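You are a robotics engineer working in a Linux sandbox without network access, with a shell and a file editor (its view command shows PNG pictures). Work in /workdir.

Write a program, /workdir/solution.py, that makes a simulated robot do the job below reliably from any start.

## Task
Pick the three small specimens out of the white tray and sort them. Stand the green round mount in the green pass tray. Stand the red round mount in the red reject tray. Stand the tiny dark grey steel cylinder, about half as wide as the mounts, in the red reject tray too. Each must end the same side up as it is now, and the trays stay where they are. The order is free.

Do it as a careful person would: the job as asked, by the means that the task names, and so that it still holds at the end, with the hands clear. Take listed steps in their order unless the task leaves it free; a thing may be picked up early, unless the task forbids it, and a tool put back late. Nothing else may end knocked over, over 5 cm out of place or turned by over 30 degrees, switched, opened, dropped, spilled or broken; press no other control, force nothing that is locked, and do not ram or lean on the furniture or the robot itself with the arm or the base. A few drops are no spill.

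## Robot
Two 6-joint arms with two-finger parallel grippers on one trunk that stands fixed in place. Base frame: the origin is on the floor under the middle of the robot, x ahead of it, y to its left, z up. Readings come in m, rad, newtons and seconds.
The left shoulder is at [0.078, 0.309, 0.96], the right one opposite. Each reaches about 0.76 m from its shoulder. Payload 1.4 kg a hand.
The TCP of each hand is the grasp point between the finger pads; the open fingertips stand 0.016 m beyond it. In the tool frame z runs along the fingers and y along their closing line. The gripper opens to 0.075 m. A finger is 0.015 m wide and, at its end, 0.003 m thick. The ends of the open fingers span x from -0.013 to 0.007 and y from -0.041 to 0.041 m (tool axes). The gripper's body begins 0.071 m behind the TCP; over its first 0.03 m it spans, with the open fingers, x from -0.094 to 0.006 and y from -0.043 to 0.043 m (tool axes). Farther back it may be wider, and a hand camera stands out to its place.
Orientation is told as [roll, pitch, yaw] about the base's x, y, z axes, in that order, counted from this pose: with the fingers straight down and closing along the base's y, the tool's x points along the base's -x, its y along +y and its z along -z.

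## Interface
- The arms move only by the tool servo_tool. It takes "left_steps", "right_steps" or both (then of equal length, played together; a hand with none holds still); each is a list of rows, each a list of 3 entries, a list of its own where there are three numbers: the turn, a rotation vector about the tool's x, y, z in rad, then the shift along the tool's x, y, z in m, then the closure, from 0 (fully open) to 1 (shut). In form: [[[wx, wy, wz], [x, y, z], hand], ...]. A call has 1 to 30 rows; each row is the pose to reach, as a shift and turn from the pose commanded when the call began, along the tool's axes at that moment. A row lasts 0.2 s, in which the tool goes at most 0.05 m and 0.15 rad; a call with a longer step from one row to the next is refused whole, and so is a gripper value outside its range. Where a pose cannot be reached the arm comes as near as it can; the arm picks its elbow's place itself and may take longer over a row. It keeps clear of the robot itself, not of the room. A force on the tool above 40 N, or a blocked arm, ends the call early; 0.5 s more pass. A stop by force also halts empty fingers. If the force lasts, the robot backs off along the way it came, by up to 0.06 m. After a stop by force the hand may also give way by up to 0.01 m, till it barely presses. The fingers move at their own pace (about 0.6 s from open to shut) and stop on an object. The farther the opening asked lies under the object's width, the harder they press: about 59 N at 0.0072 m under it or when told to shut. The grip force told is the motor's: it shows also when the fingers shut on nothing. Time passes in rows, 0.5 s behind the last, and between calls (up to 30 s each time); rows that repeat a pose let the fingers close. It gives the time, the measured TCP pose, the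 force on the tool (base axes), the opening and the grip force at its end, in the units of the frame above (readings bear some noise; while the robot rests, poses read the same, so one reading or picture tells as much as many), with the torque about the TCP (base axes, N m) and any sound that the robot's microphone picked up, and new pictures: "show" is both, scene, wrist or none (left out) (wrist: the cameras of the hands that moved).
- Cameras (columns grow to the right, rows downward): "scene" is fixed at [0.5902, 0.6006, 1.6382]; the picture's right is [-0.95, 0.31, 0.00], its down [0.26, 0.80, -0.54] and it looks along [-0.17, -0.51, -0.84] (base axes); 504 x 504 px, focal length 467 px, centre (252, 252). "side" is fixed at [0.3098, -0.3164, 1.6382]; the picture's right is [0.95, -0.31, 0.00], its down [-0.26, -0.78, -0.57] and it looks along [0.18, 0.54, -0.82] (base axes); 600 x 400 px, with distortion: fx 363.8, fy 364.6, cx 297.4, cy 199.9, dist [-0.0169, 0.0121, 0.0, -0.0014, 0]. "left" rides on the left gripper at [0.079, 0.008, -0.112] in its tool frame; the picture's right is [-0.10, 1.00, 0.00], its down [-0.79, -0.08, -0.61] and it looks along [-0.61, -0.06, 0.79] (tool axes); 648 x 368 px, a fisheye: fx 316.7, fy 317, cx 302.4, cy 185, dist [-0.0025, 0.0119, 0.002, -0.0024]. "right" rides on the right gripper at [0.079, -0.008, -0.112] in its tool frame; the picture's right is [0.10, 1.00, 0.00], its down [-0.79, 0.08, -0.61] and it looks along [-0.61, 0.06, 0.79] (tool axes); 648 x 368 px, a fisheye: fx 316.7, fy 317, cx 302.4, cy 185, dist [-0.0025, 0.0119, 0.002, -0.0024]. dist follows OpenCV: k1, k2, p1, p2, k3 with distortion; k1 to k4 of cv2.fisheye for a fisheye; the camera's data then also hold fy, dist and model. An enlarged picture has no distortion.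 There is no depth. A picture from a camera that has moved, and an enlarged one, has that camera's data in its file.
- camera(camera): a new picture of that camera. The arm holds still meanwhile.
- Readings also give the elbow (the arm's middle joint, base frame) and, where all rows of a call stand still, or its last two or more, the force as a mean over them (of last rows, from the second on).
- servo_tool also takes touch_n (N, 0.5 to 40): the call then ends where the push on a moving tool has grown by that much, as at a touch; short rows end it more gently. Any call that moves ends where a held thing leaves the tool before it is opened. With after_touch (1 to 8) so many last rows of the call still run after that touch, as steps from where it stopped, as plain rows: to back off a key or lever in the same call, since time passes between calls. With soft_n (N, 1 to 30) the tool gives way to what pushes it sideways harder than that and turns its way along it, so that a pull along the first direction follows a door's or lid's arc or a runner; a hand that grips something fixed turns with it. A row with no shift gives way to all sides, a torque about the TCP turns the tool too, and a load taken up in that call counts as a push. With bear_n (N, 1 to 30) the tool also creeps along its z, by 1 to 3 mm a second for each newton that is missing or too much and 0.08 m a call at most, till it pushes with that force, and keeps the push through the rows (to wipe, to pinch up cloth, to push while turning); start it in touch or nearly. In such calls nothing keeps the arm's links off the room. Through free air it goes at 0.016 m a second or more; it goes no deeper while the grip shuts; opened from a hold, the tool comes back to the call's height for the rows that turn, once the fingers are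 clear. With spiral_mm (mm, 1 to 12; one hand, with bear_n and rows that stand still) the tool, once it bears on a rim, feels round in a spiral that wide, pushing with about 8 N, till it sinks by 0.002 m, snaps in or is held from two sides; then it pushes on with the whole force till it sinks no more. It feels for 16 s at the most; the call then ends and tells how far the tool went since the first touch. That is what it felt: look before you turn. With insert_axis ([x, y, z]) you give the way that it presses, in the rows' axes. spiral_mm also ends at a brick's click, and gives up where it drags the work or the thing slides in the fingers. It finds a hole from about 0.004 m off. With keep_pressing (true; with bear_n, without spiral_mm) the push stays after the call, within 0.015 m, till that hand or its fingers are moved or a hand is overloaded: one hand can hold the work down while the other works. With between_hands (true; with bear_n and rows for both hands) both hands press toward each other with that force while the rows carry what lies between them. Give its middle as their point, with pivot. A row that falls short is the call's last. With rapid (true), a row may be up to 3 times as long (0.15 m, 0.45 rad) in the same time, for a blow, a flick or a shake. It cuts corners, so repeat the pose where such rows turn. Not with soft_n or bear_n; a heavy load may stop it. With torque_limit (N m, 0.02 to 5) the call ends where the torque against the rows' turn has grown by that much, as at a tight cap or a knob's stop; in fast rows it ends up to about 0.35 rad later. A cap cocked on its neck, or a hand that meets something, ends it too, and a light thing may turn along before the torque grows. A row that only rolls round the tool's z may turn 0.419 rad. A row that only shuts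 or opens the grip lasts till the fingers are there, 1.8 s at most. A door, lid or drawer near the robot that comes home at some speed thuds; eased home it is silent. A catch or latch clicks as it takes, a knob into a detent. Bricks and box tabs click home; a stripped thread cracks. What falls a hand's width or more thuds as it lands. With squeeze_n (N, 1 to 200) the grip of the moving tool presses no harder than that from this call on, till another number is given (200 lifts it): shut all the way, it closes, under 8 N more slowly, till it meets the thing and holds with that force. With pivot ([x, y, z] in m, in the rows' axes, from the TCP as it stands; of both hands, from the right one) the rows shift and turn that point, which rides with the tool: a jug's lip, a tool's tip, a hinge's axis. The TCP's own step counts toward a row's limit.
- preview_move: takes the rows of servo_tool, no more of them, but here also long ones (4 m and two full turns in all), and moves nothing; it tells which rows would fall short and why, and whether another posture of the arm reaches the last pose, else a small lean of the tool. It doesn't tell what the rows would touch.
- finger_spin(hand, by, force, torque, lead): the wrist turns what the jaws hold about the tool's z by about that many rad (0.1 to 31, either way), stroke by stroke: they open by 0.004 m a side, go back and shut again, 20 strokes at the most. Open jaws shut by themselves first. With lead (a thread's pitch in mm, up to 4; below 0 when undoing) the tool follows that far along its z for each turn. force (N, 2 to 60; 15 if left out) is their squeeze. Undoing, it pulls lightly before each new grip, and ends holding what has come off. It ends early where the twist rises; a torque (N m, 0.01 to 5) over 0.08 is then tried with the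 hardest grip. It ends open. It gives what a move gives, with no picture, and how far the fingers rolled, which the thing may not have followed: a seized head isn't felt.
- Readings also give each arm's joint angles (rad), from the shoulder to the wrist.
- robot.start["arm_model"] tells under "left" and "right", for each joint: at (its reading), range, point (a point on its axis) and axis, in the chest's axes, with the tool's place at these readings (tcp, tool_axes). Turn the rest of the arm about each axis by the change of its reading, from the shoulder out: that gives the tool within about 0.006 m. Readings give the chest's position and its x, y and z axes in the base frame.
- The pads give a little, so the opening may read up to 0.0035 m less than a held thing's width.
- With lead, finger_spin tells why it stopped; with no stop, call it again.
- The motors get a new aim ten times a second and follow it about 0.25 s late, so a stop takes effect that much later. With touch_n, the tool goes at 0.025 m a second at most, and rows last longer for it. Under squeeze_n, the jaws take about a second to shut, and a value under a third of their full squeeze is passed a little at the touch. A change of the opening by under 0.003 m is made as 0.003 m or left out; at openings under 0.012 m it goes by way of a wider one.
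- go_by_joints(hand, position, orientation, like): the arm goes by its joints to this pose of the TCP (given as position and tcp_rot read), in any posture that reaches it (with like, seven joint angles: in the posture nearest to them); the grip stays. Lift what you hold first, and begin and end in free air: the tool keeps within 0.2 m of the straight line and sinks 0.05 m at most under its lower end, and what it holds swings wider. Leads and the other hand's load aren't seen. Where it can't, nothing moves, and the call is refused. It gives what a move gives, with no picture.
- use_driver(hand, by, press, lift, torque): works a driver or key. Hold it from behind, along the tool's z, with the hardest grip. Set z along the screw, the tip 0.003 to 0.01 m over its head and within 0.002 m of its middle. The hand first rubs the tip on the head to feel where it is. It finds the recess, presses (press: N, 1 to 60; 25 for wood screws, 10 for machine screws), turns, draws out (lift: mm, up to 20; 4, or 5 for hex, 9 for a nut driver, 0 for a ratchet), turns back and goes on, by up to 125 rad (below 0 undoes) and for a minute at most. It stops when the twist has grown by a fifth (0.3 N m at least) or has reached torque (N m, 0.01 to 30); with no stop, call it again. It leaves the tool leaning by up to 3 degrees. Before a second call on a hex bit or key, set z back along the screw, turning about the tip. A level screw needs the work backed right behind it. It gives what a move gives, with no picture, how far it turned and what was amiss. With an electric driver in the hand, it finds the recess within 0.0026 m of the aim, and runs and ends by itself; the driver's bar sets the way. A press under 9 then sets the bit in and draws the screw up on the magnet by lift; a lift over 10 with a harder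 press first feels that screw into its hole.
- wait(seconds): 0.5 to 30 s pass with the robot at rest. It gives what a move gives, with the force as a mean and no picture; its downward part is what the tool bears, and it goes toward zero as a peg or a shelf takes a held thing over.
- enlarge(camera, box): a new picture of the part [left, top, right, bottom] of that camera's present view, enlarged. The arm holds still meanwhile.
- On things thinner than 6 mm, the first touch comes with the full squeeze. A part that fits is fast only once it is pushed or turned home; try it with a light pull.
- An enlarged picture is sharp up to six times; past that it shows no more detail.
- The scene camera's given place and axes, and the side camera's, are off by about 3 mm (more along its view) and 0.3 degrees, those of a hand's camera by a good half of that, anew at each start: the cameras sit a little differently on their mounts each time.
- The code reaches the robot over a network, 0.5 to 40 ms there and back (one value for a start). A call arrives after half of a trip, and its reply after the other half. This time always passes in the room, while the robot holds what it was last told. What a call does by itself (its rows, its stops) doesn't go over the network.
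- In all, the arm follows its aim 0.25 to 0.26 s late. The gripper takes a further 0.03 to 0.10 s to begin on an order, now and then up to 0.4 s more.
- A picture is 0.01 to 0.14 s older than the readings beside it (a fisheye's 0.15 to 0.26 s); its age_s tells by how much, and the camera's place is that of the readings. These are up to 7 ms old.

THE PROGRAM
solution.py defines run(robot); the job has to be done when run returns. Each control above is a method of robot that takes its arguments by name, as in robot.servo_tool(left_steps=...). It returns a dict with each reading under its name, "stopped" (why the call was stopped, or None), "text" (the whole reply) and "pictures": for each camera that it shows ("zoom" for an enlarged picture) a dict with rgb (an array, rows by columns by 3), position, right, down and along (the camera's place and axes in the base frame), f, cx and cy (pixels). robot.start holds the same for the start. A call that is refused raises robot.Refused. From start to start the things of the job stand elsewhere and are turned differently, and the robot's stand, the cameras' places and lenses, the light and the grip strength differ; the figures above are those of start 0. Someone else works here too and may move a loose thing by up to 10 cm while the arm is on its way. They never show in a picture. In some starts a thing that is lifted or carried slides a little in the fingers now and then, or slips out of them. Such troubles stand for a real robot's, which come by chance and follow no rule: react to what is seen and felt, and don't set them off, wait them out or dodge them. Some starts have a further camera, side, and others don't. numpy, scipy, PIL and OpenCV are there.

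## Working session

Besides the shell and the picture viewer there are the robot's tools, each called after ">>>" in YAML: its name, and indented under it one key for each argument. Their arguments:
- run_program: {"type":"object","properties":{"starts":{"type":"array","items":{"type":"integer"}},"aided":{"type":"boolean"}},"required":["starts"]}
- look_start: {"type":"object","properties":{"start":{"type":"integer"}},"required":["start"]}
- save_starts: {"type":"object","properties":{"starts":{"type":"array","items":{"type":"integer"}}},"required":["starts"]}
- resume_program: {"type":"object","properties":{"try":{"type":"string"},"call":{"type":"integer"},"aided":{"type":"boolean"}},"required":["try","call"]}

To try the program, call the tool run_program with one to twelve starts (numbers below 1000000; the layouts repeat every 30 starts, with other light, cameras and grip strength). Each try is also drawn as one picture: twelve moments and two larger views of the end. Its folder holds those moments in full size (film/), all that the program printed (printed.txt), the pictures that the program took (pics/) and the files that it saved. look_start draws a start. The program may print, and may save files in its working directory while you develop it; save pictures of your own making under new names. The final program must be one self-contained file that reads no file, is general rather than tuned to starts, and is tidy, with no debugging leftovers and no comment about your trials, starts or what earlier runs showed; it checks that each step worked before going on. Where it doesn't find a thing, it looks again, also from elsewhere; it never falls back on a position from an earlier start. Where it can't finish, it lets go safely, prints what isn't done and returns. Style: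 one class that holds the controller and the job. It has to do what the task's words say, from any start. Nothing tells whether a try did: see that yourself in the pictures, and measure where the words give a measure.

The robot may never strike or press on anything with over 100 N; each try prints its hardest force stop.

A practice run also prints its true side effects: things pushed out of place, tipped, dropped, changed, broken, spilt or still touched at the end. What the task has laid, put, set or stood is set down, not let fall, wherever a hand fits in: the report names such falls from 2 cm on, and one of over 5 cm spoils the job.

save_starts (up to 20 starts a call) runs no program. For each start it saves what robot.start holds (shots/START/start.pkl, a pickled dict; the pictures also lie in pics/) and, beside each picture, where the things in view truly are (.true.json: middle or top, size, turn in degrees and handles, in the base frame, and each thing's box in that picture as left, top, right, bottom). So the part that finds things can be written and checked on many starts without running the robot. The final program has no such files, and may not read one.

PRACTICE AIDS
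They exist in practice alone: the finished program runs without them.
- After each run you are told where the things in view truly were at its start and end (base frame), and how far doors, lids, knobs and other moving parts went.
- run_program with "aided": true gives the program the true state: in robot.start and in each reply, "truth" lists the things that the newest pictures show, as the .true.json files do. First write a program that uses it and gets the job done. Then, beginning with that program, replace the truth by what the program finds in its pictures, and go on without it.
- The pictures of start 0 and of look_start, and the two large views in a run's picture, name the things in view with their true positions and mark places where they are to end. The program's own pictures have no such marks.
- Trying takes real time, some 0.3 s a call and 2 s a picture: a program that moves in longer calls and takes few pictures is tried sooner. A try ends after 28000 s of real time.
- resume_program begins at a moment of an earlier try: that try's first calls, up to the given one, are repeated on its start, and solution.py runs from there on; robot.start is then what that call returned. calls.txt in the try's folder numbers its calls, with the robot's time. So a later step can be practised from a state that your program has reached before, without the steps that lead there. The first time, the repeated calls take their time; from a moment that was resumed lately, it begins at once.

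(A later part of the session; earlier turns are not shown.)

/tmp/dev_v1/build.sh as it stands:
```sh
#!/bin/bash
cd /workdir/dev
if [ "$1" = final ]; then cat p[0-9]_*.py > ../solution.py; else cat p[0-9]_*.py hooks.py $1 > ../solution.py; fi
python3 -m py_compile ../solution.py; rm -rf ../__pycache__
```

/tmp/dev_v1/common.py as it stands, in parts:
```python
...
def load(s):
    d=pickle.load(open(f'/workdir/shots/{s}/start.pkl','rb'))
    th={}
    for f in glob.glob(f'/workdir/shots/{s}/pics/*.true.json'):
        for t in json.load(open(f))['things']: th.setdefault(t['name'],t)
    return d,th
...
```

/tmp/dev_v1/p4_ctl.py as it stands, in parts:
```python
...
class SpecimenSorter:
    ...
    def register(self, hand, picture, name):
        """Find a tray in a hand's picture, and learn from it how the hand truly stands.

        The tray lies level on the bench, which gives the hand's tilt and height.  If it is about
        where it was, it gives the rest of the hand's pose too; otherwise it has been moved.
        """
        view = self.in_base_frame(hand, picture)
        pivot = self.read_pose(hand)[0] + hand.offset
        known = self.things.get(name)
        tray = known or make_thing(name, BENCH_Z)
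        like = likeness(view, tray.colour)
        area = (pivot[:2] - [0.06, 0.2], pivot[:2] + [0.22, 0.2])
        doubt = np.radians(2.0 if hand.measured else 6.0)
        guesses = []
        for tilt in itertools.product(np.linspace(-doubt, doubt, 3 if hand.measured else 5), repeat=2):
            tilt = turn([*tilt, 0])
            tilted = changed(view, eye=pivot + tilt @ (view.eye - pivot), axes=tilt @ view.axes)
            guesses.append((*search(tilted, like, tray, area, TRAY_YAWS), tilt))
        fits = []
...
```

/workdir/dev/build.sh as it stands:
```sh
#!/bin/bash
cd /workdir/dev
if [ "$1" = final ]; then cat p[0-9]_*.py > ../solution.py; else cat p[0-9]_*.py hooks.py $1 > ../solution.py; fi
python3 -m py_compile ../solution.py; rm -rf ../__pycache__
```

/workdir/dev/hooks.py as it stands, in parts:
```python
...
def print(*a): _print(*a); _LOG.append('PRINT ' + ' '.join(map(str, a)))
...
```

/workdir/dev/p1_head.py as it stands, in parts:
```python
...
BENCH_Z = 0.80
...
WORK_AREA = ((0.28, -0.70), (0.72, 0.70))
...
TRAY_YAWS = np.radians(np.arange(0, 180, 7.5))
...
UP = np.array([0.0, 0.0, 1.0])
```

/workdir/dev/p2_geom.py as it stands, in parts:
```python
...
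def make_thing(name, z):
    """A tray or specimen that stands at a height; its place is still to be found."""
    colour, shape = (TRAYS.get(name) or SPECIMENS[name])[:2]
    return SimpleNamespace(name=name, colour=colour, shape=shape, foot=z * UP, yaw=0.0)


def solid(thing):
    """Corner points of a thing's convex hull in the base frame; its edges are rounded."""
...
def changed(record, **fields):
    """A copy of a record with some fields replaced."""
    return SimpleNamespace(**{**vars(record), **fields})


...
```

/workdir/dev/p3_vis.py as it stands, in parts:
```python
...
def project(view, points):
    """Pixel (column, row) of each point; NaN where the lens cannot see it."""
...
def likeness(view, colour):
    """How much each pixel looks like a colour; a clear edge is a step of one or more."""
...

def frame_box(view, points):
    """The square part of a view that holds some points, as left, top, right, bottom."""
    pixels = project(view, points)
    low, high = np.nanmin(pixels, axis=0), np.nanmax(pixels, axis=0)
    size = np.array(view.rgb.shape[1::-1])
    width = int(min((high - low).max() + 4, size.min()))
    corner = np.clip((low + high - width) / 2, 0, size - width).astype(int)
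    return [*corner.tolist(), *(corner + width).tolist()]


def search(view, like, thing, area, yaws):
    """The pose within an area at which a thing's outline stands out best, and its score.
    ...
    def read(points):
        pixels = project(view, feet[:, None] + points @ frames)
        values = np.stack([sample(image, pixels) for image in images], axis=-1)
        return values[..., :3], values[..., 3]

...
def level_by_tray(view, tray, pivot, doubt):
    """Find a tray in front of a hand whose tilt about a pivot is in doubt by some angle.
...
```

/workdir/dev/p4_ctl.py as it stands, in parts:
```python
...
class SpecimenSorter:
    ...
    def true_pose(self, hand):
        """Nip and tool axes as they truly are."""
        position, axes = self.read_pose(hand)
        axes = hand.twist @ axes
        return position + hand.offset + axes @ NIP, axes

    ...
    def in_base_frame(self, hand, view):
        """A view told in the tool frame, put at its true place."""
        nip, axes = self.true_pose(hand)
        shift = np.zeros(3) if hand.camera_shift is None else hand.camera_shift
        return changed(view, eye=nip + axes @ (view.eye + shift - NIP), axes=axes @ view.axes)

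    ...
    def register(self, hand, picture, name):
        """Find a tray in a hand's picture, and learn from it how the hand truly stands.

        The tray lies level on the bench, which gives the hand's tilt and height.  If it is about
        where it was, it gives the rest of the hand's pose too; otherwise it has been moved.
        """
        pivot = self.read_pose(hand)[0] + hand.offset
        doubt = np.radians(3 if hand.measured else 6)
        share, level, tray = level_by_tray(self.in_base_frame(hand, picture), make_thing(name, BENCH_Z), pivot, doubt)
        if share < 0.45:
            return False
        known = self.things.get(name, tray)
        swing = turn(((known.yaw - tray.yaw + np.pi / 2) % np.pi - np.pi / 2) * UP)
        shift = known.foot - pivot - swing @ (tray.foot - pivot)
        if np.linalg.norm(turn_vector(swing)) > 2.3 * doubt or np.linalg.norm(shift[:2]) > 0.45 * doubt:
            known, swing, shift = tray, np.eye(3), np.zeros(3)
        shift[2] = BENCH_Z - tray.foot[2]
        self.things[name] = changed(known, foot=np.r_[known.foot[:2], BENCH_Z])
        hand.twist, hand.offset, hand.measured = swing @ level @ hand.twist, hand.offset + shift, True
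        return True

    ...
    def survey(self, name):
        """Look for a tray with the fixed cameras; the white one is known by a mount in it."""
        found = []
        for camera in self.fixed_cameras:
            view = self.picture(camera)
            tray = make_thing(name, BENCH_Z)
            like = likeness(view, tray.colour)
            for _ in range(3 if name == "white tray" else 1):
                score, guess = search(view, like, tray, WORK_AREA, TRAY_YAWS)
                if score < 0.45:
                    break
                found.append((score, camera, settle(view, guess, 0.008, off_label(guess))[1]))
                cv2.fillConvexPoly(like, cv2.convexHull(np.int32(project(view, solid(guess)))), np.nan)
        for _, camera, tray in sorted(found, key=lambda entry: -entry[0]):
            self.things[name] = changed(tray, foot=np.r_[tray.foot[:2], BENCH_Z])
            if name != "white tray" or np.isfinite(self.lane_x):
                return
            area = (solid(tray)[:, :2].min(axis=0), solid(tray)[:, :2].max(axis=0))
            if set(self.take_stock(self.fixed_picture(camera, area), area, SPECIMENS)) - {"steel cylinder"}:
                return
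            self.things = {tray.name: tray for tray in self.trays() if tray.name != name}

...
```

```bash
cd /workdir/dev; python3 - <<'EOF'
s=open('p3_vis.py').read()
s=s.replace('''def frame_box(''','''def blanked(view, corners):
    """A view with a convex solid taken out."""
    rgb = view.rgb.copy()
    cv2.fillConvexPoly(rgb, cv2.convexHull(np.int32(np.nan_to_num(project(view, corners)))), (np.nan,) * 3)
    return changed(view, rgb=rgb)


def frame_box(''')
open('p3_vis.py','w').write(s)
s=open('p4_ctl.py').read()
s=s.replace('''            tray = make_thing(name, BENCH_Z)
            like = likeness(view, tray.colour)
            for _ in range(3 if name == "white tray" else 1):
                score, guess = search(view, like, tray, WORK_AREA, TRAY_YAWS)''','''            tray = make_thing(name, BENCH_Z)
            for _ in range(3 if name == "white tray" else 1):
                score, guess = search(view, likeness(view, tray.colour), tray, WORK_AREA, TRAY_YAWS)''')
s=s.replace("                cv2.fillConvexPoly(like, cv2.convexHull(np.int32(project(view, solid(guess)))), np.nan)\n","                view = blanked(view, solid(guess))\n")
s=s.replace('''        share, level, tray = level_by_tray(self.in_base_frame(hand, picture), make_thing(name, BENCH_Z), pivot, doubt)
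''','''        view = self.in_base_frame(hand, picture)
        if hand.load:
            view = blanked(view, self.true_pose(hand)[0] + 1.25 * (solid(hand.load) - hand.load.foot - hand.grip.lift * UP))
        share, level, tray = level_by_tray(view, make_thing(name, BENCH_Z), pivot, doubt)
''')
open('p4_ctl.py','w').write(s)
EOF
./build.sh
cat > rep.py <<'EOF'
# compact view of a run's log
import sys,re
f=sys.argv[1]; lvl=int(sys.argv[2]) if len(sys.argv)>2 else 0
lo=int(sys.argv[3]) if len(sys.argv)>3 else 0; hi=int(sys.argv[4]) if len(sys.argv)>4 else 9999
i=0; sh=[]
for l in open(f'/workdir/runs/{f}/log.txt'):
    l=l.rstrip(); m=re.match(r'\s*\[(\d+)\]',l)
    if m: i=int(m[1])
    if 'fit share' in l: sh.append(float(l.split()[-1])); continue
    if l.strip().startswith(('register','spot','check')): l+=f' sh {max(sh,default=0)}'; sh=[]
    if not lo<=i<=hi: continue
    l=re.sub(r'\(<view>,(\w+ \w+),.*?\) ->',r'\1 ->',l).replace('<view>,','')
    if lvl==0 and not re.search(r'PRINT|advance|register|Error|File|NOMARK|None E|find',l): continue
    if lvl==1 and re.match(r'\s+(\[\d+\] [lr] nip|score|look_at|destination)',l): continue
    print(l.strip()[:170])
EOF
```

```text
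(no output)
```

>>> run_program:
  starts: [1,2,3,5]

```text
start 1: the program ran to its end; ended at 283 s after 220 calls; force stops 0; side effects: pass tray was pushed out of place; reject tray was pushed out of place; picture: runs/008_start1/film.png
truly, at the start (base frame, m): etched resin mount middle [0.523, 0.117, 0.814], turned -61.0 degrees; green pass tray middle [0.532, -0.355, 0.811], turned -179.0 degrees; polished resin mount middle [0.577, 0.065, 0.814], turned -101.0 degrees; red reject tray middle [0.523, -0.167, 0.811], turned -175.0 degrees; bolt section middle [0.53, 0.015, 0.809], turned 180.0 degrees; spectrometer power switch middle [0.615, -0.07, 0.885], turned to 0.0 degrees (shut 0.0, open 70.0); spectrometer setting sample middle [0.57, 0.385, 0.807], turned -100.0 degrees; white mount tray middle [0.55, 0.065, 0.807], turned -90.0 degrees; micro tester start button middle [0.703, -0.43, 0.865], slid to -0.0 (shut 0.0, open 0.003)
truly, at the end (base frame, m): etched resin mount middle [0.589, -0.509, 0.814], turned -78.0 degrees; green pass tray middle [0.58, -0.498, 0.811], turned -146.0 degrees; polished resin mount middle [0.563, -0.373, 0.814], turned -86.0 degrees; red reject tray middle [0.541, -0.389, 0.811], turned -147.0 degrees; bolt section middle [0.538, -0.339, 0.809], turned -157.0 degrees; spectrometer setting sample middle [0.57, 0.385, 0.807], turned -100.0 degrees; steel test disc middle [0.543, -0.638, 0.811], turned -93.0 degrees; steel test disc middle [0.543, -0.7, 0.811], turned -109.0 degrees; steel test disc middle [0.597, -0.638, 0.811], turned -106.0 degrees; blue disc tray middle [0.57, -0.7, 0.807], turned -90.0 degrees
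truly, parts that move: spectrometer power switch turns from 0 (shut) to 70 (open) degrees: 0 at the start, 0 to 0 on the way, 0 at the end; micro tester start button slides from 0 (shut) to 3 (open) mm: -0 at the start, -0 to -0 on the way, -0 at the end; micro tester power switch turns from 0 (shut) to 70 (open) degrees: 0 at the start, 0 to 0 on the way, 0 at the end; spectrometer spark button slides from 0 (shut) to 3 (open) mm: -0 at the start, -0 to -0 on the way, -0 at the end; second hardness bench drawer slides from 0 (shut) to 380 (open) mm: 0 at the start, 0 to 0 on the way, 0 at the end; third hardness bench drawer slides from 0 (shut) to 380 (open) mm: 0 at the start, 0 to 0 on the way, 0 at the end; diamond plunger slides from 0 (shut) to 35 (open) mm: 0 at the start, 0 to 0 on the way, 0 at the end
Trouble with the red mount: the red mount is not between the fingers.
Trouble with the steel cylinder: the steel cylinder is not where it was.
Trouble with the steel cylinder: the steel cylinder is not where it was.
Trouble with the red mount: the red mount is not between the fingers.
Not done: the steel cylinder is not in the red tray.

start 2: the program ran to its end; ended at 159 s after 123 calls; force stops 0; side effects: none; picture: runs/008_start2/film.png
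truly, at the start (base frame, m): etched resin mount middle [0.423, 0.121, 0.814], turned -61.0 degrees; green pass tray middle [0.513, -0.364, 0.811], turned 136.0 degrees; polished resin mount middle [0.477, 0.069, 0.814], turned -101.0 degrees; red reject tray middle [0.436, -0.126, 0.811], turned 50.0 degrees; bolt section middle [0.43, 0.019, 0.809], turned 180.0 degrees; spectrometer setting sample middle [0.47, 0.389, 0.807], turned -100.0 degrees; spectrometer power switch middle [0.515, -0.07, 0.885], turned to 0.0 degrees (shut 0.0, open 70.0); white mount tray middle [0.45, 0.069, 0.807], turned -90.0 degrees; micro tester start button middle [0.603, -0.43, 0.865], slid to -0.0 (shut 0.0, open 0.003); spectrometer spark button middle [0.523, 0.15, 0.89], slid to -0.0 (shut 0.0, open 0.003); third hardness bench drawer middle [0.54, -0.36, 0.665], slid to 0.0 (shut 0.0, open 0.38); micro tester power switch middle [0.595, -0.52, 0.858], turned to 0.0 degrees (shut 0.0, open 70.0); second hardness bench drawer middle [0.54, 0.26, 0.665], slid to 0.0 (shut 0.0, open 0.38)
truly, at the end (base frame, m): etched resin mount middle [0.516, -0.364, 0.814], turned -59.0 degrees; green pass tray middle [0.513, -0.364, 0.811], turned 136.0 degrees; polished resin mount middle [0.445, -0.11, 0.814], turned -101.0 degrees; red reject tray middle [0.436, -0.126, 0.811], turned 50.0 degrees; bolt section middle [0.428, -0.148, 0.809], turned -180.0 degrees; spectrometer setting sample middle [0.47, 0.389, 0.807], turned -100.0 degrees; steel test disc middle [0.443, -0.638, 0.811], turned -93.0 degrees; steel test disc middle [0.497, -0.638, 0.811], turned -106.0 degrees; steel test disc middle [0.443, -0.7, 0.811], turned -109.0 degrees; micro tester start button middle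 [0.603, -0.43, 0.865], slid to -0.0 (shut 0.0, open 0.003); micro tester power switch middle [0.595, -0.52, 0.858], turned to 0.0 degrees (shut 0.0, open 70.0); blue disc tray middle [0.47, -0.7, 0.807], turned -90.0 degrees; steel test disc middle [0.497, -0.7, 0.811], turned -110.0 degrees; steel test disc middle [0.443, -0.762, 0.811], turned -90.0 degrees; spectrometer spark button middle [0.523, 0.15, 0.89], slid to -0.0 (shut 0.0, open 0.003); steel test disc middle [0.497, -0.762, 0.811], turned -97.0 degrees
truly, parts that move: spectrometer power switch turns from 0 (shut) to 70 (open) degrees: 0 at the start, 0 to 0 on the way, 0 at the end; micro tester start button slides from 0 (shut) to 3 (open) mm: -0 at the start, -0 to -0 on the way, -0 at the end; spectrometer spark button slides from 0 (shut) to 3 (open) mm: -0 at the start, -0 to -0 on the way, -0 at the end; third hardness bench drawer slides from 0 (shut) to 380 (open) mm: 0 at the start, 0 to 0 on the way, 0 at the end; micro tester power switch turns from 0 (shut) to 70 (open) degrees: 0 at the start, 0 to 0 on the way, 0 at the end; second hardness bench drawer slides from 0 (shut) to 380 (open) mm: 0 at the start, 0 to 0 on the way, 0 at the end; microscope picture button slides from 0 (shut) to 3 (open) mm: -0 at the start, -0 to -0 on the way, -0 at the end; diamond plunger slides from 0 (shut) to 35 (open) mm: 0 at the start, 0 to 0 on the way, 0 at the end
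Trouble with the green mount: the green mount is not between the fingers.

start 3: the program ran to its end; ended at 202 s after 146 calls; force stops 0; side effects: none; picture: runs/008_start3/film.png
truly, at the start (base frame, m): etched resin mount middle [0.473, 0.234, 0.814], turned -61.0 degrees; green pass tray middle [0.507, -0.285, 0.811], turned 113.0 degrees; polished resin mount middle [0.527, 0.182, 0.814], turned -101.0 degrees; red reject tray middle [0.482, -0.021, 0.811], turned -150.0 degrees; bolt section middle [0.48, 0.132, 0.809], turned 180.0 degrees; spectrometer power switch middle [0.565, -0.12, 0.885], turned to 0.0 degrees (shut 0.0, open 70.0); spectrometer setting sample middle [0.52, 0.502, 0.807], turned -100.0 degrees; spectrometer spark button middle [0.573, 0.1, 0.89], slid to -0.0 (shut 0.0, open 0.003); white mount tray middle [0.5, 0.182, 0.807], turned -90.0 degrees
truly, at the end (base frame, m): etched resin mount middle [0.516, -0.286, 0.814], turned -92.0 degrees; green pass tray middle [0.507, -0.285, 0.811], turned 113.0 degrees; polished resin mount middle [0.503, -0.014, 0.814], turned -101.0 degrees; red reject tray middle [0.482, -0.021, 0.811], turned -150.0 degrees; bolt section middle [0.464, -0.035, 0.809], turned 179.0 degrees; spectrometer setting sample middle [0.52, 0.502, 0.807], turned -100.0 degrees; steel test disc middle [0.493, -0.688, 0.811], turned -93.0 degrees; white mount tray middle [0.5, 0.182, 0.807], turned -90.0 degrees; micro tester start button middle [0.653, -0.48, 0.865], slid to -0.0 (shut 0.0, open 0.003); steel test disc middle [0.547, -0.688, 0.811], turned -106.0 degrees; micro tester power switch middle [0.645, -0.57, 0.858], turned to 0.0 degrees (shut 0.0, open 70.0);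 steel test disc middle [0.493, -0.75, 0.811], turned -109.0 degrees; blue disc tray middle [0.52, -0.75, 0.807], turned -90.0 degrees; steel test disc middle [0.547, -0.75, 0.811], turned -110.0 degrees; third hardness bench drawer middle [0.59, -0.41, 0.665], slid to 0.0 (shut 0.0, open 0.38); spectrometer power switch middle [0.565, -0.12, 0.885], turned to 0.0 degrees (shut 0.0, open 70.0)
truly, parts that move: spectrometer power switch turns from 0 (shut) to 70 (open) degrees: 0 at the start, 0 to 0 on the way, 0 at the end; spectrometer spark button slides from 0 (shut) to 3 (open) mm: -0 at the start, -0 to -0 on the way, -0 at the end; micro tester start button slides from 0 (shut) to 3 (open) mm: -0 at the start, -0 to -0 on the way, -0 at the end; micro tester power switch turns from 0 (shut) to 70 (open) degrees: 0 at the start, 0 to 0 on the way, 0 at the end; third hardness bench drawer slides from 0 (shut) to 380 (open) mm: 0 at the start, 0 to 0 on the way, 0 at the end; second hardness bench drawer slides from 0 (shut) to 380 (open) mm: 0 at the start, 0 to 0 on the way, 0 at the end; spark stand clamp lever turns from -4 (shut) to 100 (open) degrees: 100 at the start, 100 to 100 on the way, 100 at the end; diamond plunger slides from 0 (shut) to 35 (open) mm: 0 at the start, 0 to 0 on the way, 0 at the end
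Trouble with the red mount: the fingers met something above the red mount.

start 5: the program ran to its end; ended at 259 s after 176 calls; force stops 0; side effects: none; picture: runs/008_start5/film.png
truly, at the start (base frame, m): etched resin mount middle [0.473, 0.285, 0.814], turned -61.0 degrees; green pass tray middle [0.57, -0.261, 0.811], turned 38.0 degrees; polished resin mount middle [0.527, 0.233, 0.814], turned -101.0 degrees; red reject tray middle [0.485, 0.019, 0.811], turned -26.0 degrees; bolt section middle [0.48, 0.183, 0.809], turned -180.0 degrees; spectrometer power switch middle [0.565, -0.07, 0.885], turned to 0.0 degrees (shut 0.0, open 70.0); spectrometer setting sample middle [0.52, 0.553, 0.807], turned -100.0 degrees; spectrometer spark button middle [0.573, 0.15, 0.89], slid to -0.0 (shut 0.0, open 0.003); white mount tray middle [0.5, 0.233, 0.807], turned -90.0 degrees
truly, at the end (base frame, m): etched resin mount middle [0.578, -0.26, 0.814], turned -121.0 degrees; green pass tray middle [0.57, -0.261, 0.811], turned 38.0 degrees; polished resin mount middle [0.507, -0.005, 0.814], turned -102.0 degrees; red reject tray middle [0.485, 0.019, 0.811], turned -26.0 degrees; bolt section middle [0.47, 0.025, 0.809], turned 179.0 degrees; spectrometer setting sample middle [0.52, 0.553, 0.807], turned -100.0 degrees; steel test disc middle [0.493, -0.638, 0.811], turned -93.0 degrees; white mount tray middle [0.5, 0.233, 0.807], turned -90.0 degrees; steel test disc middle [0.547, -0.638, 0.811], turned -106.0 degrees; steel test disc middle [0.493, -0.7, 0.811], turned -109.0 degrees; blue disc tray middle [0.52, -0.7, 0.807], turned -90.0 degrees; micro tester start button middle [0.653, -0.43, 0.865], slid to -0.0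 (shut 0.0, open 0.003); micro tester power switch middle [0.645, -0.52, 0.858], turned to 0.0 degrees (shut 0.0, open 70.0); steel test disc middle [0.547, -0.7, 0.811], turned -110.0 degrees; steel test disc middle [0.493, -0.762, 0.811], turned -90.0 degrees; spectrometer spark button middle [0.573, 0.15, 0.89], slid to -0.0 (shut 0.0, open 0.003)
truly, parts that move: spectrometer power switch turns from 0 (shut) to 70 (open) degrees: 0 at the start, 0 to 0 on the way, 0 at the end; spectrometer spark button slides from 0 (shut) to 3 (open) mm: -0 at the start, -0 to -0 on the way, -0 at the end; micro tester start button slides from 0 (shut) to 3 (open) mm: -0 at the start, -0 to -0 on the way, -0 at the end; micro tester power switch turns from 0 (shut) to 70 (open) degrees: 0 at the start, 0 to 0 on the way, 0 at the end; second hardness bench drawer slides from 0 (shut) to 380 (open) mm: 0 at the start, 0 to 0 on the way, 0 at the end; third hardness bench drawer slides from 0 (shut) to 380 (open) mm: 0 at the start, 0 to 0 on the way, 0 at the end; spark stand clamp lever turns from -4 (shut) to 100 (open) degrees: 100 at the start, 100 to 100 on the way, 100 at the end; diamond plunger slides from 0 (shut) to 35 (open) mm: 0 at the start, 0 to 0 on the way, 0 at the end
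Trouble with the red mount: the fingers met something above the red mount.
Trouble with the green mount: the green mount is not between the fingers.
Trouble with the green mount: the green mount is not between the fingers.
Trouble with the green mount: the green mount is not between the fingers.
```

```bash
cd /workdir/dev; python3 rep.py 008_start1 0 | head -40
```

```text
[0] t0.0 advance (steel cylinder)
register (R,white tray) -> True E [-1.6, 4.1, -1.3] d [9.7, -22.6, -15.9] nip [465.9, 35.3, 870.2] <white tray [553.7, 58.4, 800.0] 90 > sh 0.95
register (R,red tray) -> True E [0.3, 4.5, -1.6] d [0.8, -10.2, -15.6] nip [482.6, -159.4, 852.3] <red tray [523.3, -171.3, 800.0] 4 > sh 0.92
[40] t57.4 advance (red mount)
register (R,white tray) -> True E [-1.6, 3.9, -0.8] d [10.5, -22.8, -17.6] nip [467.7, 45.0, 894.2] <white tray [553.7, 58.4, 800.0] 90 > sh 1.0
PRINT Trouble with the red mount: the red mount is not between the fingers.
[54] t74.5 advance (red mount)
register (R,white tray) -> True E [-1.7, 3.8, -1.3] d [10.9, -22.0, -17.7] nip [452.6, 53.9, 881.4] <white tray [553.7, 58.4, 800.0] 90 > sh 0.96
register (R,red tray) -> True E [0.2, 4.3, -1.2] d [10.9, -22.0, -17.3] nip [486.9, -175.1, 836.4] <red tray [539.1, -234.6, 800.0] 18 > sh 0.79
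register (R,red tray) -> True E [1.1, 4.3, -0.5] d [8.6, -19.1, -15.1] nip [505.6, -225.2, 853.3] <red tray [539.1, -234.6, 800.0] 18 > sh 0.69
[92] t122.5 advance (green mount)
register (R,white tray) -> True E [-1.8, 3.7, -1.1] d [10.8, -22.4, -17.4] nip [452.4, 46.5, 898.6] <white tray [553.7, 58.4, 800.0] 90 > sh 1.0
register (R,green tray) -> True E [2.8, 4.5, -0.9] d [10.8, -22.4, -13.5] nip [500.8, -358.7, 843.9] <green tray [593.0, -523.0, 800.0] 34 > sh 0.8
register (R,green tray) -> True E [2.9, 3.3, -3.1] d [4.2, -9.2, -8.2] nip [554.0, -514.6, 856.3] <green tray [593.0, -523.0, 800.0] 34 > sh 0.56
[129] t174.2 advance (steel cylinder)
[129] t174.2 find (steel cylinder)
[135] t179.3 advance (red mount)
[135] t179.3 find (red mount)
[138] t179.3 advance (green mount)
[138] t179.3 find (green mount)
[139] t179.3 advance (steel cylinder)
register (R,green tray) -> True E [5.3, 4.0, -0.6] d [11.0, -17.1, -7.4] nip [502.5, -531.1, 888.2] <green tray [593.0, -523.0, 800.0] 34 > sh 0.91
close_look (R,steel cylinder) -> None E [5.3, 4.0, -0.6] d [11.0, -17.1, -7.4] nip [532.8, -421.9, 837.1]
PRINT Trouble with the steel cylinder: the steel cylinder is not where it was.
[149] t197.1 advance (steel cylinder)
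register (R,green tray) -> True E [5.0, 3.9, -1.0] d [11.6, -16.1, -8.2] nip [498.6, -525.5, 894.6] <green tray [593.0, -523.0, 800.0] 34 > sh 0.91
close_look (R,steel cylinder) -> None E [5.0, 3.9, -1.0] d [11.6, -16.1, -8.2] nip [538.2, -396.8, 837.4]
PRINT Trouble with the steel cylinder: the steel cylinder is not where it was.
[157] t208.4 advance (red mount)
register (R,green tray) -> True E [5.2, 3.9, -0.6] d [11.4, -16.9, -8.0] nip [497.1, -524.4, 893.7] <green tray [593.0, -523.0, 800.0] 34 > sh 0.9
PRINT Trouble with the red mount: the red mount is not between the fingers.
[175] t229.2 advance (steel cylinder)
register (R,red tray) -> True E [1.7, 4.6, -0.9] d [11.4, -16.9, -11.2] nip [440.5, -236.7, 883.0] <red tray [552.9, -399.8, 800.0] 33 > sh 0.98
[179] t233.6 advance (green mount)
[179] t233.6 find (green mount)
[181] t237.7 advance (steel cylinder)
[181] t237.7 find (steel cylinder)
[183] t237.7 advance (red mount)
[183] t237.7 find (red mount)
[184] t237.7 advance (steel cylinder)
```

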